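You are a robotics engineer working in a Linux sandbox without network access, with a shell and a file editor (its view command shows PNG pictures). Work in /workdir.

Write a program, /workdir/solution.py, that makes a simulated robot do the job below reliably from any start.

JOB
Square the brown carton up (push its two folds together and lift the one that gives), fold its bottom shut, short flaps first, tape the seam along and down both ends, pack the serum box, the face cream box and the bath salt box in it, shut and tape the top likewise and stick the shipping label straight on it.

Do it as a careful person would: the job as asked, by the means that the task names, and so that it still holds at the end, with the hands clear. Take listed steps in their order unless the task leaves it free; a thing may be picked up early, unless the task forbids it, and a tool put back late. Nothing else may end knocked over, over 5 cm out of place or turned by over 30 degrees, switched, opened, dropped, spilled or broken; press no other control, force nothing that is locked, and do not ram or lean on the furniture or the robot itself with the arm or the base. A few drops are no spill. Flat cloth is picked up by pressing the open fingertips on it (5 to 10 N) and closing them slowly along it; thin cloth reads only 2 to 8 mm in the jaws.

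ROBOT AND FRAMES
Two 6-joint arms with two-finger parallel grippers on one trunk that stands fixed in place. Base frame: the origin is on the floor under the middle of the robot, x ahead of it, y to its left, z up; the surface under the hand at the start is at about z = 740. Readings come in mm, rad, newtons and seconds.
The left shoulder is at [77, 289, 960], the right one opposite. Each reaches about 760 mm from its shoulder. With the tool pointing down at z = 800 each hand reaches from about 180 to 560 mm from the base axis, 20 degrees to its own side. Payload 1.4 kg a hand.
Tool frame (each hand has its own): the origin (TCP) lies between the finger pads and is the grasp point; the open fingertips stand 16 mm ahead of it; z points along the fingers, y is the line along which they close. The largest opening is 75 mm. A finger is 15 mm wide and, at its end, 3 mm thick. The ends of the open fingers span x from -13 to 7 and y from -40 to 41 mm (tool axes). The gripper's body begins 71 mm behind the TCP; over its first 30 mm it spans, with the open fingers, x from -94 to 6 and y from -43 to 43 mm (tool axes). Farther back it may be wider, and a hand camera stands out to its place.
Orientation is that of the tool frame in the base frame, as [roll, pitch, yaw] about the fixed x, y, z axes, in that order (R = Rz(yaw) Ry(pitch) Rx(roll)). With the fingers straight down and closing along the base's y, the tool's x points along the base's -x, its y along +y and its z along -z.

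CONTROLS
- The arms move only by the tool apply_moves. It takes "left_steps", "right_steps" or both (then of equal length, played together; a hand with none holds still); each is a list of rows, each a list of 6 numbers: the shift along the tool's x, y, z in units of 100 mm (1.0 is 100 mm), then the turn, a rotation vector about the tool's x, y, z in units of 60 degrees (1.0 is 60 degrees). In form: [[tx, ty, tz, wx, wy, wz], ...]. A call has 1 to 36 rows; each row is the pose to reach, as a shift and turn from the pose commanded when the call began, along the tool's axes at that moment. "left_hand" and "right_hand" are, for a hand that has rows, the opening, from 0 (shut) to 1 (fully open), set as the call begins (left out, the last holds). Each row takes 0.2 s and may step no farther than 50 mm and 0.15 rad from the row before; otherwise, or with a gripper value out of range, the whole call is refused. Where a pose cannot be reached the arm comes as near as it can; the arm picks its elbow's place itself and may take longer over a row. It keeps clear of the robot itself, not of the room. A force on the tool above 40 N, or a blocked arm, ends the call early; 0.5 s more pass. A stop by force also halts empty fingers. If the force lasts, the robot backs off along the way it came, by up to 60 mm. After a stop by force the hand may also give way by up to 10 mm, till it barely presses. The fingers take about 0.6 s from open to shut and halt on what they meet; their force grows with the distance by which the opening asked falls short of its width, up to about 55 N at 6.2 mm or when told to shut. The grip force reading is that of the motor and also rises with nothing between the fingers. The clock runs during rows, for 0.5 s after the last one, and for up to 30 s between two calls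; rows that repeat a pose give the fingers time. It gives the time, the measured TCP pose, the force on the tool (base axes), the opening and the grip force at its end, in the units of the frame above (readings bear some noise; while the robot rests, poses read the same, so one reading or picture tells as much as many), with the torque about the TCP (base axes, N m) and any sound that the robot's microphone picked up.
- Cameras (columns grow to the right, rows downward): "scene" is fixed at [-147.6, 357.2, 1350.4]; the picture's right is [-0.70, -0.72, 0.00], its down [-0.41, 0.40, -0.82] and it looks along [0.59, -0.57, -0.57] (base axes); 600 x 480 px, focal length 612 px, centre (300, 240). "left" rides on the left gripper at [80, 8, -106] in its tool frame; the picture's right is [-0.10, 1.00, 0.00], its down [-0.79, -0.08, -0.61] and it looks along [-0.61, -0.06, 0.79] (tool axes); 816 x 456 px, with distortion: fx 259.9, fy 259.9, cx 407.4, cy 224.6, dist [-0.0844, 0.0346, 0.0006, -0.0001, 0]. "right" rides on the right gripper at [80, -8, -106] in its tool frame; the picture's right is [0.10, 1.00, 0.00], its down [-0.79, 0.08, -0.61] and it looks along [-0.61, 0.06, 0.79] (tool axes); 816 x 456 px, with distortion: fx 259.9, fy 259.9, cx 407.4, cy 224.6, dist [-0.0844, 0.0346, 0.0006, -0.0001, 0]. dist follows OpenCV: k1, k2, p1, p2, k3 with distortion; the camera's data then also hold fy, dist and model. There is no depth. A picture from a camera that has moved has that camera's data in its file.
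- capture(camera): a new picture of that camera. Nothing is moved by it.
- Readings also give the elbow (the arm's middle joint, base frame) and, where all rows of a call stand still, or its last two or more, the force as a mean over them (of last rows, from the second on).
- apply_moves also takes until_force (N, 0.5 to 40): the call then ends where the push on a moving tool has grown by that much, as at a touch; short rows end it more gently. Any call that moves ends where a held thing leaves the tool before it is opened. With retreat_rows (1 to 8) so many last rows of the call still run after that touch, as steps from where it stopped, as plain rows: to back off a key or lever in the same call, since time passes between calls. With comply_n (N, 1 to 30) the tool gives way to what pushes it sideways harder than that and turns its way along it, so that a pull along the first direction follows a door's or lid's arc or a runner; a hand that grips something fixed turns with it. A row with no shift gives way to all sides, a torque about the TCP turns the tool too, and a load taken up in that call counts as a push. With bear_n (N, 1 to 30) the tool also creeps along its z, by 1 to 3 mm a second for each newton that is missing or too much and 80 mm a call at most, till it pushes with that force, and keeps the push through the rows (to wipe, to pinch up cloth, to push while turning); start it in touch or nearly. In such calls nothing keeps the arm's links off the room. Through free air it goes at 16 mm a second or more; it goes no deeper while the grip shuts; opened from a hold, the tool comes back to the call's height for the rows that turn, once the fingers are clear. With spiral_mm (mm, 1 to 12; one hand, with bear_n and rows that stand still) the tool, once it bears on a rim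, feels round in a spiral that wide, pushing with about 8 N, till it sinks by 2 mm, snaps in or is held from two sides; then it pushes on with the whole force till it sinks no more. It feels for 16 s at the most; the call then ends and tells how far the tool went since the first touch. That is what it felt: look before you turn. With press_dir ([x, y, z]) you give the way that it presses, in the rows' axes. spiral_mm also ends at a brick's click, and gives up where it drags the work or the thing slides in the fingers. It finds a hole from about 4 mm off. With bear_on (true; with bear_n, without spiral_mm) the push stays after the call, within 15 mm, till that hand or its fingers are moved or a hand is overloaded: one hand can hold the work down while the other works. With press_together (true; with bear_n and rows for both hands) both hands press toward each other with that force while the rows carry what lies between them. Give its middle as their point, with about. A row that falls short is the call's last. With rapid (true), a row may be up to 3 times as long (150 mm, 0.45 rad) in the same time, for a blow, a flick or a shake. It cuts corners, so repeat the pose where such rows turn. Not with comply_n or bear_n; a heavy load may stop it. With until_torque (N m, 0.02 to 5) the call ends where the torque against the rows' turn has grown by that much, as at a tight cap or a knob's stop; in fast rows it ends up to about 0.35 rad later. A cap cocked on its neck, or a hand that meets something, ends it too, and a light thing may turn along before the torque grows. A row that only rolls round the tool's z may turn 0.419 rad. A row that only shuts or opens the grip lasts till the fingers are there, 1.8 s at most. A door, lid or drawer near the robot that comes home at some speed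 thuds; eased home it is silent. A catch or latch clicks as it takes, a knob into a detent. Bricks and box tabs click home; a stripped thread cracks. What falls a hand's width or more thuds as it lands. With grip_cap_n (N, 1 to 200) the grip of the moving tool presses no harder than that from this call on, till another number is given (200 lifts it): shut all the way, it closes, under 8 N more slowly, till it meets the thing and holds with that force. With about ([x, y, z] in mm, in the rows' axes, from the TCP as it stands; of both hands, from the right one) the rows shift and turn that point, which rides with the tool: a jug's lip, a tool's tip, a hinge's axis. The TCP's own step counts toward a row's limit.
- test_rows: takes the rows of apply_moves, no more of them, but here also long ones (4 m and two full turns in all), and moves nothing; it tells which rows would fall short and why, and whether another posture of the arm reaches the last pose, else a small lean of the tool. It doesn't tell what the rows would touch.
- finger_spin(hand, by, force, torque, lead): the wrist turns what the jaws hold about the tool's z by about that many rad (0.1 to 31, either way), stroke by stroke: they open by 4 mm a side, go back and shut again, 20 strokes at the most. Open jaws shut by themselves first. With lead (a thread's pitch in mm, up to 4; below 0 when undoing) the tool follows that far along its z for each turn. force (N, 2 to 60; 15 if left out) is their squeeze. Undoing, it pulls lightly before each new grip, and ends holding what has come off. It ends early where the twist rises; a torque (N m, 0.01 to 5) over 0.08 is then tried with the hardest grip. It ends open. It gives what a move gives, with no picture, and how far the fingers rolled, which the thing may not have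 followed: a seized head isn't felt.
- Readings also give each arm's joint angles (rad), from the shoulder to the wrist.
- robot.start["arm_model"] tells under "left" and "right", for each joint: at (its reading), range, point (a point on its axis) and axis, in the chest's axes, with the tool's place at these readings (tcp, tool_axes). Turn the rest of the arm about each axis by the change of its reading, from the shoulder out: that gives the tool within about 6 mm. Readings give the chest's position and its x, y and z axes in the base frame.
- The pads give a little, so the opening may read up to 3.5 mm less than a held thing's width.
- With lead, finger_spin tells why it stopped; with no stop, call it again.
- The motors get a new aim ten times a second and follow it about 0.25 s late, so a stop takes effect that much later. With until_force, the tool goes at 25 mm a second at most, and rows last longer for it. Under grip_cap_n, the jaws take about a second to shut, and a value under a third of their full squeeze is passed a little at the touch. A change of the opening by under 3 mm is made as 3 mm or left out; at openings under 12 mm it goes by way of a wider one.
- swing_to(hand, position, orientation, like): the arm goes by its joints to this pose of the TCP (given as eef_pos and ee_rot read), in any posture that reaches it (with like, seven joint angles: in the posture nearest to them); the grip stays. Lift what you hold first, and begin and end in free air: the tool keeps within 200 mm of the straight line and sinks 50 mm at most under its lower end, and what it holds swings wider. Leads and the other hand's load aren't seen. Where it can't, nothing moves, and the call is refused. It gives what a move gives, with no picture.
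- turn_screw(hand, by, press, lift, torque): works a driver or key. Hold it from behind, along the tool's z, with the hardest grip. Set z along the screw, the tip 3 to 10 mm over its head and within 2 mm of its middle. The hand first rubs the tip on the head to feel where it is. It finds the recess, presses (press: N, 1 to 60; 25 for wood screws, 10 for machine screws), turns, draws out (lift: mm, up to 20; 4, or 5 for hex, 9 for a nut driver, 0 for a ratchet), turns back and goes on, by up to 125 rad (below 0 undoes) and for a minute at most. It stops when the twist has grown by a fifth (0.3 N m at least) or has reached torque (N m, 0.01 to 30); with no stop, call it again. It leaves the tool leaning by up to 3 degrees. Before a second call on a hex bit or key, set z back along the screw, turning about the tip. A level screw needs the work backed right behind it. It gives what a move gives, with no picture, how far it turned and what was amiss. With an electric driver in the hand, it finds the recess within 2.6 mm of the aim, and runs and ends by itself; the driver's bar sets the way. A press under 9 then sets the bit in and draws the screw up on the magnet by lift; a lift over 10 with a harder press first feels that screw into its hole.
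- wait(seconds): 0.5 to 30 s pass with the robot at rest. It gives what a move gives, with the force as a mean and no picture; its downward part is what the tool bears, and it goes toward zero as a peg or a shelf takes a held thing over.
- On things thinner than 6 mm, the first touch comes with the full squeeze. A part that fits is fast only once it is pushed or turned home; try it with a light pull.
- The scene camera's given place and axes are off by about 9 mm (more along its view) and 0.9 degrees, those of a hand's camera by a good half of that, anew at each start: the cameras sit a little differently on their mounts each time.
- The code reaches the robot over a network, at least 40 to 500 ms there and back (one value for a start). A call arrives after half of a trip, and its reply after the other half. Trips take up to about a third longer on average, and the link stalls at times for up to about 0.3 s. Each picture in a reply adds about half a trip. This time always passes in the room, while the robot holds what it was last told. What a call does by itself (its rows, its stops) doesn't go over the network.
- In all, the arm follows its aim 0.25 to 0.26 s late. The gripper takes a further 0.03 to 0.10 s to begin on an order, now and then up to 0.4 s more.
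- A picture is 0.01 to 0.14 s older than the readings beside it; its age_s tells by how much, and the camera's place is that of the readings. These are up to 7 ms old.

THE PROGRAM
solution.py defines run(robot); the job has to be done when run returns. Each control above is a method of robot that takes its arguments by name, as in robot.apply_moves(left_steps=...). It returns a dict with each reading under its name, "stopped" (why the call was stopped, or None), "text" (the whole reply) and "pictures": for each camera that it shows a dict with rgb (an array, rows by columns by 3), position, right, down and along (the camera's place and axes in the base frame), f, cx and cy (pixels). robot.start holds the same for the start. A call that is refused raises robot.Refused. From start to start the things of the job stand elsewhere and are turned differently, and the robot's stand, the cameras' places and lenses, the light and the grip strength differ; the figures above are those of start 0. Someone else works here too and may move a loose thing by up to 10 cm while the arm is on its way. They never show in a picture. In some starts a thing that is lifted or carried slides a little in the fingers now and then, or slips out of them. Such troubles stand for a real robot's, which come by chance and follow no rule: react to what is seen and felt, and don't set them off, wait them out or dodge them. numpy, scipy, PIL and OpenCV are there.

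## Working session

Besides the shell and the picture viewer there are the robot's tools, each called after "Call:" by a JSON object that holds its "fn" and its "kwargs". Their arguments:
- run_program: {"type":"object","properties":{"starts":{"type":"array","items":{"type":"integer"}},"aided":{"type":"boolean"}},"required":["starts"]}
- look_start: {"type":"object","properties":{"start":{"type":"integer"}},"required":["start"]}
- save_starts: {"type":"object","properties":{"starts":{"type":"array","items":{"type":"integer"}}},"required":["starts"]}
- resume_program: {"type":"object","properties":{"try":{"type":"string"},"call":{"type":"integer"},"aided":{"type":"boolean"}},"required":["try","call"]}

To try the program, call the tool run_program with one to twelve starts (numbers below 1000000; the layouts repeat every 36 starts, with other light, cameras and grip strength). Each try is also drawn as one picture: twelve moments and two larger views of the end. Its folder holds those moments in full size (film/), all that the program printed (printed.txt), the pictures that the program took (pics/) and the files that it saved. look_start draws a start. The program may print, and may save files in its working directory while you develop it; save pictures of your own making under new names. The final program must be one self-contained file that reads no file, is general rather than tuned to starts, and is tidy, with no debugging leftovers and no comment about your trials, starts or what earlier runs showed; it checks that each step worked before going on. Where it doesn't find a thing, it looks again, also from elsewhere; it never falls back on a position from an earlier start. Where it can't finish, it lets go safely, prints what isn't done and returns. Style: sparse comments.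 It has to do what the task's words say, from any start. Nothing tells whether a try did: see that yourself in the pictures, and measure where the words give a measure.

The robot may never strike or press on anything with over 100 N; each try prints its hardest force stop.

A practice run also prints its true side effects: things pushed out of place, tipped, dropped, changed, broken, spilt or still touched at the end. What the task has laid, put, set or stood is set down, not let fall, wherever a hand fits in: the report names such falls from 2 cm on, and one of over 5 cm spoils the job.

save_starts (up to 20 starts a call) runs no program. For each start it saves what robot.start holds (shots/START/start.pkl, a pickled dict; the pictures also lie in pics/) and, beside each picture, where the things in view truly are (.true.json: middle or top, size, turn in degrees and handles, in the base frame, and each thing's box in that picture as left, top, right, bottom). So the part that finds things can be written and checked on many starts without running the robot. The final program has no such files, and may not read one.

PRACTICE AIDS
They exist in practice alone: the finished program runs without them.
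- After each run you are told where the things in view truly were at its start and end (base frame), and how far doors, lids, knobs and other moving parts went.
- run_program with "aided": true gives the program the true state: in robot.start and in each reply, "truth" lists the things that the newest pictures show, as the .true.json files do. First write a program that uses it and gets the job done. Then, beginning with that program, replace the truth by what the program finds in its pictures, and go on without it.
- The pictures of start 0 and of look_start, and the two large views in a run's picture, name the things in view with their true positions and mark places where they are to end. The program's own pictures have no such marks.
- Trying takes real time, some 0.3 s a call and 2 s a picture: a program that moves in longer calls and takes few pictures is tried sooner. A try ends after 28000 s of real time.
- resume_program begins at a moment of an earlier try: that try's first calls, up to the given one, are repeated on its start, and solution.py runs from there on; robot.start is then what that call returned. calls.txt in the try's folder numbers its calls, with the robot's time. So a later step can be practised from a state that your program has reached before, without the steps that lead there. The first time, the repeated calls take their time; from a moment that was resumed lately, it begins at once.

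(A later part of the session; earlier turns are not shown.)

```bash
cd /workdir/lib; cat b2_cam.py b3_find.py
```

```text
from b_motion import *


# ---------------------------------------------------------------- the hand cameras

def nudge(x):
    return pose(x[:3], Rotation.from_rotvec(x[3:6]).as_matrix())


def pick_pixels(image, uv):
    flat = uv.reshape(len(uv), -1, 2).astype(np.float32)
    return cv2.remap(image, flat, None, cv2.INTER_LINEAR).reshape(uv.shape[:-1] + image.shape[2:])


class View:
    """A hand camera's picture, with the arms as they stood."""

    def __init__(self, picture, arm, other, opening=None):
        self.rgb, self.arm, self.q, self.opening = picture["rgb"], arm, arm.q, arm.opening if opening is None else opening
        self.log = (2048 * cv2.GaussianBlur(np.log(self.rgb + np.float32(8)), (0, 0), 0.8)).astype(np.int16)
        self.K = np.array([[picture["f"], 0, picture["cx"]], [0, picture.get("fy", picture["f"]), picture["cy"]], [0, 0, 1.0]])
        self.dist = np.array(picture.get("dist", np.zeros(5)), float)
        self.blockers, self.outlines = other.balls(other.q) if other else [], False
        self.place(arm.at @ arm.mount)

    def place(self, T):
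        """Sets the camera's pose and masks both hands."""
        self.T, self.eye = T, T[:3, 3]
        mask = np.zeros(self.rgb.shape[:2], np.uint8)
        outer = hand_balls(self.opening)[:22, :3]
        B = np.r_[outer, np.clip(outer, [-99, -self.opening / 2, -99], [99, self.opening / 2, 99])]
        for part in (B[0::2], B[1::2], grid_of((-92, 8), (-42, 42), (-64, -105))):
            cv2.fillConvexPoly(mask, cv2.convexHull(self.pixels(put(inv(self.arm.mount), part)).astype(np.int32)), 1)
        for *centre, radius in self.blockers:
            ray = put(inv(T), centre)
            if ray[2] > max(radius + 15, 0.4 * np.linalg.norm(ray)):
                rim = ray + (radius + 10) * heading(np.arange(0, 360, 45)) @ frame(ray, Y + 0.01).T
                cv2.fillConvexPoly(mask, self.pixels(rim).astype(np.int32), 1)
        mask[[0, -1]] = mask[:, [0, -1]] = 1
        self.free = 1 - cv2.dilate(mask, np.ones((9, 9)))

    def pixels(self, local):
        n = np.clip(local[..., :2] / np.maximum(local[..., 2:], 1e-3), -3, 3)
        r2 = dot(n, n)[..., None]
        k1, k2, p1, p2, _ = self.dist
        n = n * (1 + k1 * r2 + k2 * r2 * r2 + 2 * (n @ [p2, p1])[..., None]) + r2 * [p2, p1]
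        return n * self.K.diagonal()[:2] + self.K[:2, 2]

    def project(self, P):
        return self.pixels((P - self.eye) @ self.T[:3, :3])

    def local_rays(self, uv):
        n = cv2.undistortPointsIter(np.asarray(uv, float).reshape(-1, 1, 2), self.K, self.dist, None, None, (3, 20, 1e-6))
        return unit(np.c_[n.reshape(-1, 2), np.ones(len(n))])

    def filtered(self, kind):
        """The view without dark print ("plain"), or with colour alone ("tint"), which shows only outlines."""
        view = copy.copy(self)
        if kind == "plain":
            view.log = cv2.morphologyEx(self.log, cv2.MORPH_CLOSE, cv2.getStructuringElement(cv2.MORPH_ELLIPSE, (9, 9)))
        if kind == "tint":
            view.log, view.outlines = cv2.transform(self.log, 1.5 * np.eye(3) - 0.5), True
        return view

    def colours(self, uv):
        return pick_pixels(self.log, uv) / np.float32(2048)

    def shows(self, P, solids=(), own=()):
        """Which points lie in the picture and behind neither a hand nor a solid."""
        seen = (pick_pixels(self.free, self.project(P)) > 0) & ((P - self.eye) @ self.T[:3, 2] > 20)
        for i, (T, half) in enumerate([*own, *solids]):
            eye, way = put(inv(T), self.eye), (P - self.eye) @ T[:3, :3] + 1e-9
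            ends = np.sort([(-half - eye) / way, (half - eye) / way], 0)
            first, last = ends[0].max(-1), ends[1].min(-1)
            behind = (first > 1 - 6 / np.linalg.norm(way, axis=-1)) & (i >= len(own) or not self.outlines)
            seen &= (first > last) | (last < 0) | behind
        return seen

    def edges_near(self, P, D, reach):
        """For pieces P +- D of a model's edges: the likeliest edge pixel within reach mm, its normal and strength."""
        uv, along = self.project(P), (self.project(P + D) - self.project(P - D)) / 2
        normal = unit(along[:, ::-1] * [-1, 1] + 1e-9)
        across = np.maximum(reach * self.K[0, 0] / np.linalg.norm(P - self.eye, axis=1), 2.5)[:, None] * np.linspace(-1, 1, 25)
        grid = uv[:, None, None] + across[..., None, None] * normal[:, None, None] + np.linspace(-0.8, 0.8, 5)[:, None] * along[:, None, None]
        step = np.linalg.norm((self.colours(grid + normal[:, None, None]) - self.colours(grid - normal[:, None, None])).mean(2), axis=-1)
        before, here, after = step[:, :-2], step[:, 1:-1], step[:, 2:]
        worth = (here >= before) * (here > after) * here / (here + 0.12)
        k, rows = np.argmax(worth * np.exp(-0.7 * np.linspace(-1, 1, 23) ** 2), 1), np.arange(len(P))
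        peak = np.clip(0.5 * (before - after) / np.minimum(before + after - 2 * here, -1e-6), -1, 1)[rows, k]
        return uv + ((k - 11 + peak) * across[:, 13])[:, None] * normal, normal, worth[rows, k]

    def from_above(self, xs, ys, z, solids=()):
        """The picture on a level plane, as (red, blue, brightness) against the table's colour, and where it is valid."""
        P = np.stack(np.broadcast_arrays(xs[:, None], ys[None], z), -1).astype(np.float32)
        steep = self.eye[2] - z > 0.4 * np.linalg.norm(P - self.eye, axis=-1)
        colour = (self.colours(self.project(P)) - self.arm.wood) @ np.array([[1, 0, 0], [-1, -1, 1], [0, 1, 0]], np.float32)
        return colour, self.shows(P, solids) & steep


def features(view):
    grey = cv2.cvtColor(view.rgb, cv2.COLOR_RGB2GRAY)
    hands = cv2.dilate(1 - view.free[8:-8, 8:-8], np.ones((83, 83))) & (view.rgb[8:-8, 8:-8, 0] < 92)
    free = view.free & (1 - cv2.dilate(np.pad(hands, 8), np.ones((9, 9))))
    points, codes = cv2.SIFT_create(1500, contrastThreshold=0.01, edgeThreshold=12).detectAndCompute(grey, free)
    return view.local_rays([k.pt for k in points]), np.sqrt(codes / codes.sum(1, keepdims=True))


def skewness(a, b, t):
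    """By what angle rays a and b, from eyes t apart, miss each other, and its weight."""
    at, bt = np.cross(a, t), np.cross(b, t)
    weight = 1 / np.sqrt(dot(at, at) + dot(bt, bt) + 100.0)
    return dot(a, bt) * weight, weight


def meeting(a, b, t):
    """How far along the rays a and b they come nearest."""
    c = dot(a, b)
    return np.stack([dot(a, t) - c * dot(b, t), c * dot(a, t) - dot(b, t)]) / np.maximum(1 - c * c, 1e-6)


class Calibration:
    """Joint offsets, arm bases and camera mounts, from features that the views share."""

    SPREAD = np.r_[[0.035] * 6, 8, 8, 8, 0.01, 0.01, 1e-4, 7, 7, 7, 0.01, 0.01, 0.01]
    SLACK = np.r_[[0.7] * 3, [0.0015] * 3]

    def __init__(self, views):
        self.views, self.features = views, [features(v) for v in views]
        self.x = np.zeros(36 + 6 * len(views))
        self.spread = np.r_[self.SPREAD, self.SPREAD, np.tile(self.SLACK, len(views))]

    def arm_model(self, hand, x):
        x, at = x[18 * HANDS.index(hand):][:18], pose(root(hand))
        return at @ nudge(x[6:12]) @ inv(at), x[:6], nominal_mount(hand) @ nudge(x[12:])

    def poses(self, x):
        model = {h: self.arm_model(h, x) for h in HANDS}
        T = np.array([model[v.arm.hand][0] @ fk(v.arm.hand, v.q + model[v.arm.hand][1]) @ model[v.arm.hand][2] for v in self.views])
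        slack = x[36:].reshape(-1, 6)
        return pose(T[:, :3, 3] + slack[:, :3], Rotation.from_rotvec(slack[:, 3:]).as_matrix() @ T[:, :3, :3])

    def match(self, gate, ratio):
        T, found = self.poses(self.x), []
        for i, j in itertools.combinations(range(len(T)), 2):
            (a, A), (b, B) = self.features[i], self.features[j]
            like = A @ B.T
            k = like.argmax(1)
            rows = np.arange(len(k))
            mutual, best = like.argmax(0)[k] == rows, like[rows, k]
            like[rows, k] = 0
            a, b = a, b[k]
            wa, wb, t = a @ T[i, :3, :3].T, b @ T[j, :3, :3].T, T[j, :3, 3] - T[i, :3, 3]
            far = meeting(wa, wb, t)
            keep = mutual & (1 - best < ratio ** 2 * (1 - like.max(1))) & (np.abs(skewness(wa, wb, t)[0]) < gate)
            keep &= ((far > 60) & (far < 2500)).all(0) | (dot(wa, wb) > np.cos(gate))
            found.append(np.c_[np.tile([i, j], (keep.sum(), 1)), a[keep], b[keep]])
        found = np.concatenate(found)
        self.i, self.j, self.a, self.b = found[:, 0].astype(int), found[:, 1].astype(int), found[:, 2:5], found[:, 5:]

    def rays(self, T):
        return spun(T[self.i], self.a), spun(T[self.j], self.b), T[self.j, :3, 3] - T[self.i, :3, 3]

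    def step(self, scale):
        T, n = self.poses(self.x), len(self.views)
        a, b, t = self.rays(T)
        self.miss, weight = skewness(a, b, t)
        shift = np.cross(a, b)
        J = np.zeros((len(a), n, 6))
        rows = np.arange(len(a))
        J[rows, self.i] = np.c_[-shift, np.cross(a, np.cross(b, t))] * weight[:, None]
        J[rows, self.j] = np.c_[shift, np.cross(b, np.cross(t, a))] * weight[:, None]
        trust = 1 / (1 + (self.miss / scale) ** 2) / max(scale, 0.004)
        J = J.reshape(len(a), -1) * trust[:, None]
        moved = np.array([self.poses(self.x + 1e-5 * e) for e in np.eye(len(self.x))[:36]])
        D = np.concatenate([moved[..., :3, 3] - T[:, :3, 3], rotvec(moved[..., :3, :3] @ np.swapaxes(T[:, :3, :3], 1, 2))], -1)
        D = np.r_[D.reshape(36, -1) / 1e-5, np.eye(6 * n)]
        self.x -= np.linalg.solve(D @ (J.T @ J) @ D.T + np.diag(self.spread ** -2), D @ (J.T @ (self.miss * trust)) + self.x / self.spread ** 2)

    def solve(self):
        self.match(0.2, 0.75)
        for scale in np.geomspace(0.06, 0.003, 16):
            self.step(scale)
        self.match(0.012, 0.85)
        for scale in (0.005, 0.004, 0.003, 0.003, 0.002, 0.002):
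            self.step(scale)

    def apply(self, level=np.eye(4)):
        """Hands the result, moved by level, to the arms and views. Gives the points that were seen well."""
        T = level @ self.poses(self.x)
        for view, camera in zip(self.views, T):
            base, view.arm.offset, view.arm.mount = self.arm_model(view.arm.hand, self.x)
            view.arm.base = level @ base
            view.place(camera)
        a, b, t = self.rays(T)
        far = meeting(a, b, t)
        good = (np.abs(self.miss) < 0.003) & (far.min(0) > 60) & (far.max(0) < 3000 * np.linalg.norm(np.cross(a, b), axis=1))
        return (T[self.i, :3, 3] + far[0][:, None] * a)[good]
from b2_cam import *


# ---------------------------------------------------------------- finding things

TINTS = dict(teal=(-0.72, 0.2), pink=(0.16, 0.33), yellow=(-0.04, -0.47), white=(-0.15, 0.22), red=(0.69, 0.2))


def placed(p, z=TABLE):
    p = np.asarray(p, float)
    return pose(p[..., :3] * [1, 1, 0] + z * Z, rot(Z, p[..., 2]))


def loop(points):
    return np.stack([points, np.roll(points, 1, 0)], 1)


def rectangle(x0, x1, y0, y1, z):
    return loop(np.array([[x0, y0, z], [x1, y0, z], [x1, y1, z], [x0, y1, z]], float))


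def circle(x, y, z, radius):
    return loop([x, y, z] + radius / 0.987 * heading(np.arange(0, 360, 22.5)))


def block(x0, x1, y0, y1, z0, z1):
    """The edges and the solid of a cuboid."""
    top, foot = rectangle(x0, x1, y0, y1, z1), rectangle(x0, x1, y0, y1, z0)
    low, high = np.array([x0, y0, z0]), np.array([x1, y1, z1])
    return np.r_[top, np.stack([top[:, 0], foot[:, 0]], 1), foot], box((low + high) / 2, np.eye(3), (high - low) / 2 - 0.5)


def patch(tint, weight, xs, ys, z):
    return [(tint, weight / len(xs) / len(ys), x, y, z) for x in xs for y in ys]


def carried(T, edges, solids):
    return put(T, edges), [(T @ S, half) for S, half in solids]


class Shape:
    """A rigid thing on the table: its edges, its solids and its coloured patches. Its state is (x, y, yaw)."""

    spread = np.array([30.0, 30, 20])

    def __init__(self, edges, solids=(), patches=(), period=360, look=None):
        self.edges, self.solids, self.patches, self.period, self.look = np.array(edges, float), solids, patches, period, look

    def model(self, p):
        return carried(placed(p), self.edges, self.solids)


def pieces(edges, counts=None):
    """Edges cut into pieces: their middles, their half vectors, and how many each edge gave."""
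    way = edges[:, 1] - edges[:, 0]
    counts = np.ceil(np.linalg.norm(way, axis=1) / 22).astype(int) if counts is None else counts
    edge = np.repeat(np.arange(len(edges)), counts)
    at = (np.arange(len(edge)) - (np.cumsum(counts) - counts)[edge] + 0.5) / counts[edge]
    return edges[edge, 0] + at[:, None] * way[edge], (way / counts[:, None] / 2)[edge], counts


def fit(views, model, p, spread, solids=(), reaches=(12, 8, 5, 3.5), faint=0.0):
    """Moves a model's edges onto those in the pictures that are more than faint. Gives its state, the share that was found, and their number."""
    start = p = np.array(p, float)
    counts = pieces(model(p)[0])[2]
    for reach in reaches:
        edges, own = model(p)
        P, D, _ = pieces(edges, counts)
        moved = np.array([pieces(model(p + 0.01 * e)[0], counts)[0] for e in np.diag(spread)])
        rows = []
        for v in views:
            seen = v.shows(P, solids, own)
            if seen.any():
                at, normal, worth = v.edges_near(P[seen], D[seen], reach)
                mm = np.linalg.norm(P[seen] - v.eye, axis=1) / v.K[0, 0]
                miss = dot(v.project(P[seen]) - at, normal) * mm
                slope = (dot(v.project(moved[:, seen]) - at, normal) * mm - miss) / 0.01
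                rows.append(np.c_[miss, np.maximum(worth - faint, 0), np.hypot(0.7 * mm, 1.0), slope.T])
        if not rows:
            return start, 0.0, 0
        rows = np.concatenate(rows)
        (miss, worth, noise), J, step = rows[:, :3].T, rows[:, 3:], np.zeros(len(p))
        for _ in range(5):
            weight = worth / noise ** 2 / (1 + ((miss + J @ step) / (0.3 * reach)) ** 2) ** 2
            step = -np.linalg.solve(J.T * weight @ J + np.eye(len(p)), J.T @ (weight * miss) + (p - start) / spread)
        p = p + step * spread
    found = np.minimum(worth / 0.4, 1) * np.exp(-0.5 * ((miss + J @ step) / noise) ** 2)
    return p, found.mean(), len(found)


def top_view(views, xs, ys, z, tints=()):
    """Means over the views, on a level plane: each tint's likelihood, and the edges as (cos, sin) of twice their angle."""
    total, count = 0.0, 0.0
    for v in views:
        colour, valid = v.from_above(xs, ys, z)
        gx, gy = np.gradient(colour, axis=(0, 1))
        strength = np.sqrt(dot(gx, gx) + dot(gy, gy))
        layers = [k / (strength + 1e-3) / (strength + 0.04) for k in (dot(gx, gx) - dot(gy, gy), 2 * dot(gx, gy))]
        for tint in tints:
            off = np.maximum(colour[..., 2] + 0.8, 0) / 2 if tint == "dark" else np.linalg.norm(colour[..., :2] - np.float32(TINTS[tint]), axis=-1)
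            layers.append(np.exp(-0.5 * (off / 0.13) ** 2))
        total, count = total + np.array(layers) * valid, count + valid
    return [cv2.GaussianBlur(k.astype(np.float32), (0, 0), 1.5) for k in total / (count + 0.3)]


def search(views, shape, p, span, turn, best=3):
    """The likeliest states of a shape within span mm (in x and y) and turn degrees of p."""
    edges, solids = shape.model(p)
    P, D, _ = pieces(put(inv(placed(p)), edges))
    level = np.abs(unit(D)[:, 2]) < 0.1
    if isinstance(shape, Shape):
        level &= P[:, 2] > P[:, 2].max() - 12
    else:
        level &= np.any([v.shows(put(placed(p), P), solids) for v in views], 0)
    P, normal = P[level], np.arctan2(D[level, 0], -D[level, 1])
    tints = sorted({t[0] for t in shape.patches})
    spots = np.r_[P, np.reshape([t[2:] for t in shape.patches], (-1, 3))]
    heights = spots[:, 2].max() - 10 * np.round((spots[:, 2].max() - spots[:, 2]) / 10 - 0.25)
    res, size = 2.5, np.linalg.norm(spots[:, :2], axis=1).max(initial=0)
    border, (nx, ny) = int(size / res) + 2, (np.broadcast_to(span, 2) / res).astype(int)
    xs, ys = (p[i] + res * np.arange(-n - border, n + border + 1) for i, n in enumerate((nx, ny)))
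    maps = {z: top_view(views, xs, ys, TABLE + z, tints) for z in set(heights)}
    turn = min(turn, shape.period / 2)
    yaws = p[2] + np.linspace(-turn, turn, 2 * int(np.radians(turn) * size / 7) + 3)
    score = np.zeros((len(yaws), 2 * nx + 1, 2 * ny + 1), np.float16)
    for k, yaw in enumerate(yaws):
        cells = np.round(spots @ rot(Z, yaw).T / res).astype(int) + border
        terms = [[(0, np.cos(a) / len(P)), (1, np.sin(a) / len(P))] for a in 2 * (normal + np.radians(yaw))]
        terms += [[(2 + tints.index(t[0]), t[1])] for t in shape.patches]
        score[k] = sum(np.float32(weight) * maps[z][layer][i:i + 2 * nx + 1, j:j + 2 * ny + 1]
                       for (i, j, _), z, term in zip(cells, heights, terms) for layer, weight in term)
    found = []
    for _ in range(best):
        k, i, j = np.unravel_index(score.argmax(), score.shape)
        found.append((np.r_[xs[i + border], ys[j + border], yaws[k], p[3:]], float(score[k, i, j])))
        score[np.abs(wrap(yaws - yaws[k], shape.period)) < 12, max(i - 5, 0):i + 6, max(j - 5, 0):j + 7] = -1
    return found


SIZES = {"serum box": np.array([110.0, 38, 38]), "bath salt box": np.array([85.0, 50, 32]), "face cream box": np.array([56.0, 56, 41])}


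def box_shape(name, tint):
    a, b, h = SIZES[name] * [0.5, 0.5, 1]
    edges, solid = block(-a, a, -b, b, 0, h)
    patches = patch(tint, 1, np.linspace(6 - a, a - 6, 6), np.linspace(6 - b, b - 6, 4), h)
    patches += patch(tint, -0.5, [-a - 22, a + 22], [-b, 0, b], h) + patch(tint, -0.5, [-a, 0, a], [-b - 22, b + 22], h)
    return Shape(edges, [solid], patches, 90 if a == b else 180, "tint")


def flat_shape():
    edges = [[[260, -50, 12], [260, 50, 12]], [[-110, -50, 5], [-110, 50, 5]]]
    for s in (-1, 1):
        edges += [[[44, 126 * s, 12], [256, 126 * s, 12]], [[-106, 122 * s, 5], [36, 122 * s, 11]], [[43, 55 * s, 12], [43, 124 * s, 12]],
                  [[37, 55 * s, 11], [37, 120 * s, 11]], [[257, 55 * s, 12], [257, 124 * s, 12]], [[-107, 55 * s, 5], [-107, 120 * s, 5]]]
    return Shape(edges)


def gun_shape():
    edges, solid = block(-152, -32.5, -28.5, -6, 12.5, 45.5)
    patches = patch("red", 0.6, [18, 37, 56], [-11, 8, 27], 52) + patch("red", 0.6, range(-145, -35, 15), [-25, -9], 29)
    return Shape(np.r_[circle(37.3, 7.8, 52, 37), circle(37.3, 7.8, 52, 54), edges], [solid],
                 patches + patch("red", -0.5, range(-145, -35, 15), [-45, 11], 29), 360, "tint")


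def label_shape(z=75, dark=0.3):
    """Its x points from the free end into the dark feeder."""
    patches = patch("white", 1 - dark, range(-50, 51, 20), [-33, -11, 11, 33], z) + patch("dark", dark, range(-15, 16, 15), [-48, 48], z)
    return Shape(rectangle(-57, 57, -38, 38, z), [], patches, 180, "plain")


SHAPES = {"flat carton": flat_shape(), "gun": gun_shape(), "label": label_shape(), "serum box": box_shape("serum box", "teal"),
          "bath salt box": box_shape("bath salt box", "yellow"), "face cream box": box_shape("face cream box", "pink")}

SURVEY = np.radians([[-18, 8, 90, 77, 88, -18], [48, -7, 147, 45, 145, -54], [15, 44, 69, 69, 125, -108], [19, 2, 125, 33, 59, -100],
                     [-53, 3, 141, 49, 27, 103], [5, 43, 74, 64, 55, 109], [27, -7, 155, -26, 88, 99], [3, 14, 80, 64, 91, 3],
                     [28, 17, 79, 73, 96, 28]])
OUTLINES = {"flat carton": ([75, 0, 6], [185, 126, 6]), "gun": ([0, 0, 28], [155, 65, 28]), "label": ([14, 0, 38], [74, 60, 38]),
            **{name: (size * Z / 2, size / 2) for name, size in SIZES.items()}}


def outline(name, p):
    middle, half = OUTLINES[name]
    return placed(p) @ pose(middle), np.array(half, float)


def find(views, name, near, span, turn, solids=()):
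    """A thing's state, and how well the pictures bear it out."""
    shape = SHAPES[name]
    plain = [v.filtered(shape.look) for v in views]
    p, score = search(views if shape.look == "tint" else plain, shape, np.array(near, float), span, turn, 1)[0]
    p, share, count = max((fit(plain, shape.model, p + d * Z, shape.spread, solids, (10, 7, 5, 3.5)) for d in (0, -4, 4)), key=lambda f: f[1])
    if name == "label":
        p[2] = wrap(p[2], 180)
    return p, share, count, score


def balance(views):
    """Takes each camera's colour of the table."""
    xs, ys = np.arange(300, 700, 10.0), np.arange(-500, 200, 10.0)
    for arm in {v.arm for v in views}:
        seen = [colour[valid] for colour, valid in (v.from_above(xs, ys, TABLE) for v in views if v.arm is arm)]
        red, blue, green = np.median([np.median(c, 0) for c in seen if len(c) > 100], 0)
        arm.wood = arm.wood + np.float32([red + green, green, blue + green])


def levelling(views, places):
    """The move of the whole calibration that puts the things on a level table at its height."""
    tilt = lambda x: pose([450, -150, TABLE + x[0]], rot(X, x[1]) @ rot(Y, x[2])) @ pose([-450, 150, -TABLE])

    def model(x):
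        edges, solids = zip(*(SHAPES[name].model(p) for name, p in zip(places, x[3:].reshape(-1, 3))))
        return carried(tilt(x), np.concatenate(edges), itertools.chain(*solids))

    x = fit(views, model, np.r_[0, 0, 0, np.ravel(list(places.values()))], np.r_[8, 0.6, 0.6, [10] * 3 * len(places)], (), (10, 7, 5, 3.5, 3.5))[0]
    return inv(tilt(x))


def front_edge(views):
    """The x of the table's edge toward the robot."""
    xs, ys = np.arange(120, 380, 2.0), np.arange(-600, 300, 2.0)
    across = top_view(views, xs, ys, TABLE)[0]
    slopes = np.linspace(-0.06, 0.06, 25)
    score = np.array([pick_pixels(across, np.stack(np.broadcast_arrays(np.arange(len(ys)), np.arange(len(xs))[:, None] + k * ys / 2), -1)).mean(1) for k in slopes])
    return xs[score.max(0).argmax()]


def clutter(views, cloud, known, edge):
    """Boxes round whatever else stands on the table."""
    res = 5.0
    xs, ys = np.arange(edge + 20, 1000, res), np.arange(-750, 600, res)
    tiles = [v.from_above(xs, ys, TABLE + 10, [(T, half * [1.1, 1.1, 2.2]) for T, half in known]) for v in views]
    odd = sum(valid * (np.linalg.norm(c[..., :2], axis=-1) > 0.13) for c, valid in tiles) / (sum(valid for _, valid in tiles) + 1) > 0.55
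    cells = np.stack(np.broadcast_arrays(xs[:, None], ys[None], TABLE + 5, 25.0), -1)[..., None, :]
    odd = cv2.morphologyEx((odd & (clearance(cells, known) > 0)).astype(np.uint8), cv2.MORPH_OPEN, np.ones((3, 3)))
    count, labels = cv2.connectedComponents(cv2.morphologyEx(odd, cv2.MORPH_CLOSE, np.ones((5, 5))))
    boxes = []
    for k in range(1, count):
        if (labels == k).sum() * res ** 2 > 9000:
            (x, y), size, yaw = cv2.minAreaRect(cells[labels == k][:, 0, :2].astype(np.float32))
            T, half = box([x, y, TABLE], rot(Z, yaw), np.r_[np.array(size) / 2 + 5, 400])
            heights = cloud[box_gap(np.c_[cloud, 0 * cloud[:, 0]], T, half) < 0, 2] - TABLE
            half[2] = max(90, 1.3 * np.percentile(heights, 90) if len(heights) > 20 else 0)
            boxes.append((T, half))
    return boxes
```

```bash
cd /workdir/lib; cat b4_carton.py b5_look.py
```

```text
from b3_find import *


# ---------------------------------------------------------------- the carton

ON_FLAPS, ON_BOTTOM = TABLE + 177, TABLE + 103


class Carton:
    """The carton standing on the table. Its upper flaps are L, R (short) and F, B (long); 0 is upright, 90 shut."""

    period, patches, faint = 180, (), 0.42
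    spread = np.array([20.0, 20, 10, 3, 8, 8, 8, 8])

    def __init__(self, place, rim, **angles):
        self.rim, self.state = rim, np.r_[place[:3], 0.0, [angles.get(k, 0.0) for k in "LRFB"]]

    @property
    def state(self):
        return np.r_[self.centre, self.yaw, self.shear, [self.angle[k] for k in "LRFB"]]

    @state.setter
    def state(self, p):
        self.centre, self.yaw, self.shear, self.angle = np.array(p[:2], float), p[2], p[3], dict(zip("LRFB", p[4:]))
        self.u, self.v, self.across = heading(self.yaw), heading(self.yaw + 90), heading(self.yaw + 90 - self.shear)

    def at(self, state):
        other = copy.copy(self)
        other.state = state
        return other

    def variants(self):
        """The carton as it may be if the last step has gone otherwise."""
        usual = np.array([(0, 0, -6, -6), (90, 90, -10, -10), (90, 90, -10, 42), (90, 90, 42, 42)])
        return [self.at(np.r_[self.state[:3], 0, angles]) for angles in usual if np.abs(angles - self.state[4:]).sum() > 25]

    def point(self, u, v, up=0.0):
        return np.r_[self.centre, self.rim + up] + u * self.u + v * self.v

    def hinge(self, name):
        """Middle of the hinge, the way out, and half the hinge's length."""
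        sign = 1 if name in "RB" else -1
        if name in "LR":
            return self.point(111.7 * sign, 0, -4), sign * heading(self.yaw - self.shear), 73
        return self.point(0, 0) + 76.7 * sign * self.across, sign * self.v, 110

    def flap_axes(self, name, angle):
        """Direction from the hinge to the free edge, and the outer normal."""
        out, a = self.hinge(name)[1], np.radians(np.asarray(angle, float))[..., None]
        return np.cos(a) * Z - np.sin(a) * out, np.cos(a) * out + np.sin(a) * Z

    def flap(self, name, angle=None):
        at, _, half = self.hinge(name)
        d, n = self.flap_axes(name, self.angle[name] if angle is None else angle)
        return box(at + 37.5 * d, frame(n, d), [37.5, half, 2])

    def flap_grasp(self, name, angle, along, radius, skew, flip):
        """Tool poses that pinch a long flap; at a skew of 0 they come over its edge, at -90 from its end at L."""
        (d, n), s = self.flap_axes(name, angle), np.radians(skew)[:, None]
        z = -np.cos(s) * d - np.sin(s) * self.u
        at = self.hinge(name)[0] + np.multiply.outer(along, self.u) + np.multiply.outer(radius, d)
        return pose(at, frame(z, flip[:, None] * np.cross(n, z)))

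    def wall(self, name):
        at, out, half = self.hinge(name)
        height = (at[2] - TABLE) / 2
        return box(at - height * Z, frame(out, Z), [height, half + 2, 2])

    def parts(self, but=""):
        return [self.wall(k) for k in "LRFB"] + [self.flap(k) for k in "LRFB" if k not in but]

    def bulk(self):
        top = self.rim + 75 * max(np.cos(np.radians(min(self.angle[k], 90))) for k in "LRFB")
        return [box(np.r_[self.centre, (top + TABLE) / 2], rot(Z, self.yaw), [113.5, 78.5, (top - TABLE) / 2])] + \
            [self.flap(k) for k in "LRFB" if self.angle[k] < -4]

    def flap_edges(self, name, angle):
        at, out, half = self.hinge(name)
        d, n = self.flap_axes(name, angle)
        a, b = (at + 0.5 * n + s * (half - 2) * np.cross(Z, out) for s in (-1, 1))
        return [[a + 76 * d, b + 76 * d], [a + 6 * d, a + 76 * d], [b + 6 * d, b + 76 * d], [a + out, b + out]]

    def model(self, p):
        c = self.at(p)
        edges = [edge for k in "LRFB" for edge in c.flap_edges(k, c.angle[k])[:3 + (self.angle[k] > 25)]]
        feet = np.array([c.point(0, 0, TABLE + 1 - c.rim) + 113 * a * c.u + 78 * b * c.across for a, b in ((1, 1), (1, -1), (-1, -1), (-1, 1))])
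        return np.r_[edges, loop(feet), np.stack([feet, feet + (c.rim - TABLE - 4) * Z], 1)], c.parts()


class Sealed(Carton):
    """The standing carton with its upper flaps taped shut."""

    faint = 0.2

    def __init__(self, place, rim):
        super().__init__(place, rim, **dict.fromkeys("LRFB", 90.0))

    def variants(self):
        return []

    def model(self, p):
        edges, solid = block(-113, 113, -78, 78, 1, self.rim - TABLE + 1)
        return carried(placed(p), edges, [solid])

    def tape_shares(self, views):
        """How much of the seam, and of the end walls below it, shows the tape's colour; nan where they are not seen."""
        lines = [[self.point(u, 0, 1) for u in range(-100, 101, 10)]]
        lines += [[self.point(114 * s, 0, -down) for down in range(10, 41, 6)] for s in (-1, 1)]
        shares = []
        for line in lines:
            P, marks = np.array(line)[:, None] + np.array([-62, -50, -6, 0, 6, 50, 62])[:, None] * self.v, []
            for v in views:
                seen, blue = v.shows(P, self.model(self.state)[1]).all(1), v.colours(v.project(P)) @ [-1, 0, 1]
                if np.linalg.norm(v.project(P[0, 3]) - v.project(P[-1, 3])) > 7:
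                    marks += list(np.sort(blue[seen][:, [0, 1, 5, 6]])[:, 1] - blue[seen, 2:5].mean(1) > 0.2)
            shares.append(np.mean(marks) if len(marks) > 3 else np.nan)
        return np.array(shares)


class Lying(Carton):
    """The carton on its wall F, with its upper flaps toward the robot. Its centre is that of this wall."""

    def variants(self):
        return [self.at(np.r_[self.state[:3], shear, 0, 0, 0, 0]) for shear in (0, 18, 36, 54) if self.rim == ON_FLAPS and abs(shear - self.shear) > 8]

    def bulk(self):
        depth = self.rim - TABLE - 50.5
        lean = 78 * np.sin(np.radians(self.shear))
        return [box(np.r_[self.centre, TABLE + 79] + (depth - 126) / 2 * self.v + lean * self.u, rot(Z, self.yaw),
                    [113.5 + abs(lean), (depth + 126) / 2, 79])]

    def model(self, p):
        laid = pose(78.5 * heading(90 - p[3])[[0, 2, 1]], rot(X, 90)) @ pose([0, 0, 50.5 - self.rim])
        return carried(placed(p) @ laid, *super().model(np.r_[0, 0, 0, p[3:]]))


def support(views, edges, solids, others):
    """How much the pictures speak for each of several sets of edges, which are cut up alike."""
    counts = pieces(edges[0])[2]
    P, D = (np.concatenate(part) for part in zip(*(pieces(e, counts)[:2] for e in edges)))
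    total = np.zeros(len(P))
    for v in views:
        seen = v.shows(P, others, solids)
        if seen.any():
            at, normal, worth = v.edges_near(P[seen], D[seen], 5)
            miss = dot(v.project(P[seen]) - at, normal) * np.linalg.norm(P[seen] - v.eye, axis=1) / v.K[0, 0]
            total[seen] += np.clip((worth - Carton.faint) / 0.45, 0, 1) * np.exp(-0.5 * (miss / 3) ** 2) - 0.27
    return total.reshape(len(edges), -1).sum(1)


def follow(views, carton, span, turn, others=()):
    """The carton as the pictures show it near its last state, the share of its edges that was found, and their number."""
    refit = lambda c, p, *reaches: fit(views, c.model, p, c.spread, others, reaches, c.faint)
    last, angles = carton.state, np.arange(-34.0, 106, 2)
    starts = [last] + [p for p, _ in search(views, carton, last, span, turn)]
    carton = carton.at(max((refit(carton, p, 12, 8, 5) for p in starts), key=lambda f: f[1])[0])
    for k in "FBLR" if type(carton) is Carton else "":
        worth = support(views, np.array([carton.flap_edges(k, a)[:3] for a in angles]), carton.parts(k), others)
        carton.angle[k] = angles[np.argmax(worth - np.minimum(0.1 * np.abs(angles - last[4 + "LRFB".index(k)]), 3))]
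    p, share, count = refit(carton, carton.state, 8, 6, 5, 3.5)
    return carton.at(p), share, count
from b4_carton import *


# ---------------------------------------------------------------- looking

SIGHTLINES = orientations(-Z, 60, 10)
GAZES = frame([[0, -0.45, 1]] + [[s * x, y, 1] for x, y in ((0.4, -0.35), (0.75, -0.2), (0.9, 0.05)) for s in (-1, 1)], X)
UNSEEN = [box([600, 0, TABLE], np.eye(3), [430, 1200, 100]), box([900, 0, 900], np.eye(3), [280, 1200, 200])]


def is_sure(name, share, count, score):
    return count > 8 and share > 0.38 and score > (0.22 if name == "flat carton" else 0.6)


def strayed(p, last, period=360):
    return np.linalg.norm(p[:2] - last[:2]) + 1.5 * abs(wrap(p[2] - last[2], period))


class Finder(Mover):
    def __init__(self, robot):
        super().__init__(robot)
        self.places, self.clutter, self.carton, self.edge = {}, [], None, 150.0

    def things(self, *but):
        return self.clutter + [outline(name, p) for name, p in self.places.items() if name not in but]

    def room(self, *but):
        return TOP + self.things(*but)

    def around(self, *but):
        return self.room(*but) + (self.carton.bulk() if self.carton else [])

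    def reach(self, hand, T, opening=None):
        """One hand goes to T while the other makes way."""
        self.travel(self.around(), {} if opening is None else {hand: opening}, **{hand: T, OTHER[hand]: resting_pose(OTHER[hand])})

    def look(self, *hands):
        return [View(self.call("capture", camera=h)["pictures"][h], self.arms[h], self.arms[OTHER[h]]) for h in hands]

    def survey(self):
        """Looks the table over with both hands, calibrates the arms on these pictures and finds the things."""
        views = [View(self.robot.start["pictures"][h], self.arms[h], self.arms[OTHER[h]]) for h in HANDS]
        for q in SURVEY:
            self.travel(UNSEEN, **{h: fk(h, q) for h in HANDS})
            views += self.look(*HANDS)
        calibration = Calibration(views)
        calibration.solve()
        calibration.apply()
        balance(views)
        found = {name: find(views, name, [450, -150, 0], (260, 560), 180) for name in SHAPES}
        cloud = calibration.apply(levelling(views, {name: f[0] for name, f in found.items() if name != "label" and f[1] > 0.25}))
        found = {name: find(views, name, f[0], 15, 5) for name, f in found.items()}
        self.places = {name: f[0] for name, f in found.items()}
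        self.edge = front_edge(views)
        self.clutter = clutter(views, cloud, self.things(), self.edge)
        self.surveyed(found, views)  #D
        for name, (_, *marks) in found.items():
            if not is_sure(name, *marks):
                self.locate(name)

    def viewpoint(self, hand, points, other, rise, swing):
        """A pose from which the hand's camera sees the points past its shut fingers, from rise degrees up."""
        arm, middle = self.arms[hand], points.mean(0)
        lens = View(self.robot.start["pictures"][hand], arm, None, 0.0)
        far = 1.7 * np.linalg.norm(points - middle, axis=1).max() + 60
        cameras = np.concatenate([pose(middle - k * far * SIGHTLINES[:, :, 2], SIGHTLINES @ gaze.T) for k in (0.8, 1.0, 1.25) for gaze in GAZES])
        w = Ways(arm, (cameras @ inv(arm.mount))[:, None])
        T = cameras[w.index]
        seen = pick_pixels(cv2.erode(lens.free, np.ones((15, 15))), lens.pixels((points - T[:, None, :3, 3]) @ T[:, :3, :3])).mean(1)
        wanted = heading(bearing(root(hand) - middle) + swing) * np.cos(np.radians(rise)) + np.sin(np.radians(rise)) * Z
        side = T[:, :3, 3] - middle
        w.bonus += 4 * seen + 5 * unit(side) @ wanted - np.linalg.norm(side, axis=1) / far
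        w.margins["reach"] = w.margins["reach"] + 0.4
        w.margins["other"] = (ball_gap(w.prune(1500).balls[:, 0], other) - 30) / 45
        return w.clear("room", self.around(), 35).best()[0]

    def sight(self, points, hands=HANDS, rise=62.0, swings=(0, 0)):
        """Pictures of the points from above, each hand's from a side that is swung round from its own."""
        goals = {h: resting_pose(h) for h in HANDS}
        for h in hands:
            other = self.arms[OTHER[h]]
            goals[h] = self.viewpoint(h, points, other.balls(other.solve(goals[other.hand])[0], 0.0), rise, swings[HANDS.index(h)])
        self.travel(self.around(), dict.fromkeys(hands, 0), **goals)
        return self.look(*hands)

    def spot(self, name, views, span, turn=180):
        """Whether the pictures show a thing near its last place; if so, its place is renewed."""
        p, *marks = find(views, name, self.places[name], span, turn, self.carton.bulk() if self.carton else ())
        p, marks = self.spotted(name, views, span, turn, p, marks)  #D
        if is_sure(name, *marks):
            self.places[name] = p
        return is_sure(name, *marks)

    def glimpse(self, name, *hands):
        """Whether hands that are close to a thing see it in its place."""
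        views = self.look(*hands)
        p, *marks = find(views, name, self.places[name], 50, 14, self.carton.bulk() if self.carton else ())
        self.spotted(name, views, 50, 14, p, marks, True)  #D
        there = strayed(p, self.places[name], SHAPES[name].period) < 20 and marks[0] > 0.4
        if there and name != "flat carton":
            self.places[name] = p
        return there

    def locate(self, name):
        y = self.places[name][1]
        hands = HANDS if abs(y) < 350 else ["left" if y > 0 else "right"]
        for span, rise, swing in ((130, 68, 0), (200, 75, 60), (400, 55, -40)):
            if self.spot(name, self.sight(corners(*outline(name, self.places[name]), span / 3), hands, rise, (swing, -swing)), span):
                return self.places[name]
        raise Failed(f"the {name} is not to be seen")

    def approach(self, name, go, hands, slack=12.0):
        """Goes to a thing and makes sure that it still lies there."""
        last = self.places[name]
        go()
        if not self.glimpse(name, *hands):
            if strayed(self.locate(name), last, SHAPES[name].period) > slack:
                raise Moved(f"the {name} has moved")
            go()

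    def likeliest(self, views, guesses, span, turn):
        fits = []
        for guess in guesses:
            fits.append(follow(views, guess, span, turn, self.things()))
            if fits[-1][1] > 0.47:
                break
        return self.tracked(views, span, turn, fits)  #D
        return max(fits, key=lambda f: f[1])

    def track(self, *others, rise=62, swings=(0, 0)):
        """Renews the carton's state; others are further ways in which it may have come to rest. Gives the pictures."""
        c, views = self.carton, []
        for span, turn, least, *side in ((110, 25, 0.43, rise, swings), (140, 45, 0.39, 70, (50, -50)), (200, 90, 0.35, 52, (-30, 30))):
            views += self.sight(corners(*c.bulk()[0], span / 5), HANDS, *side)
            found, share, count = self.likeliest(views, [c, *others, *c.variants()], span, turn)
            if share > least and count > 40:
                self.carton = found
                return views
        raise Failed("the carton is not to be seen")

    def approach_carton(self, go, hands):
        """Goes to the carton and makes sure that it still stands there."""
        c = self.carton
        go()
        views = self.look(*hands)
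        p, share, count = fit(views, c.model, c.state, c.spread, self.things(), (12, 8, 5, 3.5), c.faint)
        self.confirmed(views, p, share, count)  #D
        if count > 12 and (share < 0.4 or count > 25 and strayed(p, c.state) > 11):
            self.track()
            if strayed(self.carton.state, c.state) > 9:
                raise Moved("the carton has moved")
            self.carton = c
            go()

    def withdraw(self):
        """Takes the empty hands back from whatever they touch."""
        free = [arm for arm in self.arms.values() if not len(arm.held)]
        for back in (0, 45):
            with contextlib.suppress(Stopped):
                goals = {arm.hand: arm.at @ pose([0, 0, -back]) for arm in free}
                goals = {h: shifted(T, 0.4 * back * Z) for h, T in goals.items() if self.arms[h].solve(shifted(T, 0.4 * back * Z))[1] > 0.02}
                grips = {arm.hand: min(arm.opening + 14, 75) for arm in free if not back}
                if goals or grips:
                    self.go(mm=15, rows=3, grips=grips, options=dict(grip_cap_n=200), **goals)

    def persist(self, act, review, done=None, tries=4):
        """Repeats act, and after it review, until done (or until act runs through)."""
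        for _ in range(tries):
            if done and done():
                return
            try:
                act()
                if not done:
                    return
            except Moved as why:
                trace('MOVED', str(why))  #D
                continue
            except Failed as why:
                trace('RETRY', str(why))  #D
                self.withdraw()
            try:
                review()
            except Stopped as why:
                trace('AGAIN', str(why))  #D
                self.withdraw()
                review()
        if not (done and done()):
            raise Failed("it did not work in several tries")
```

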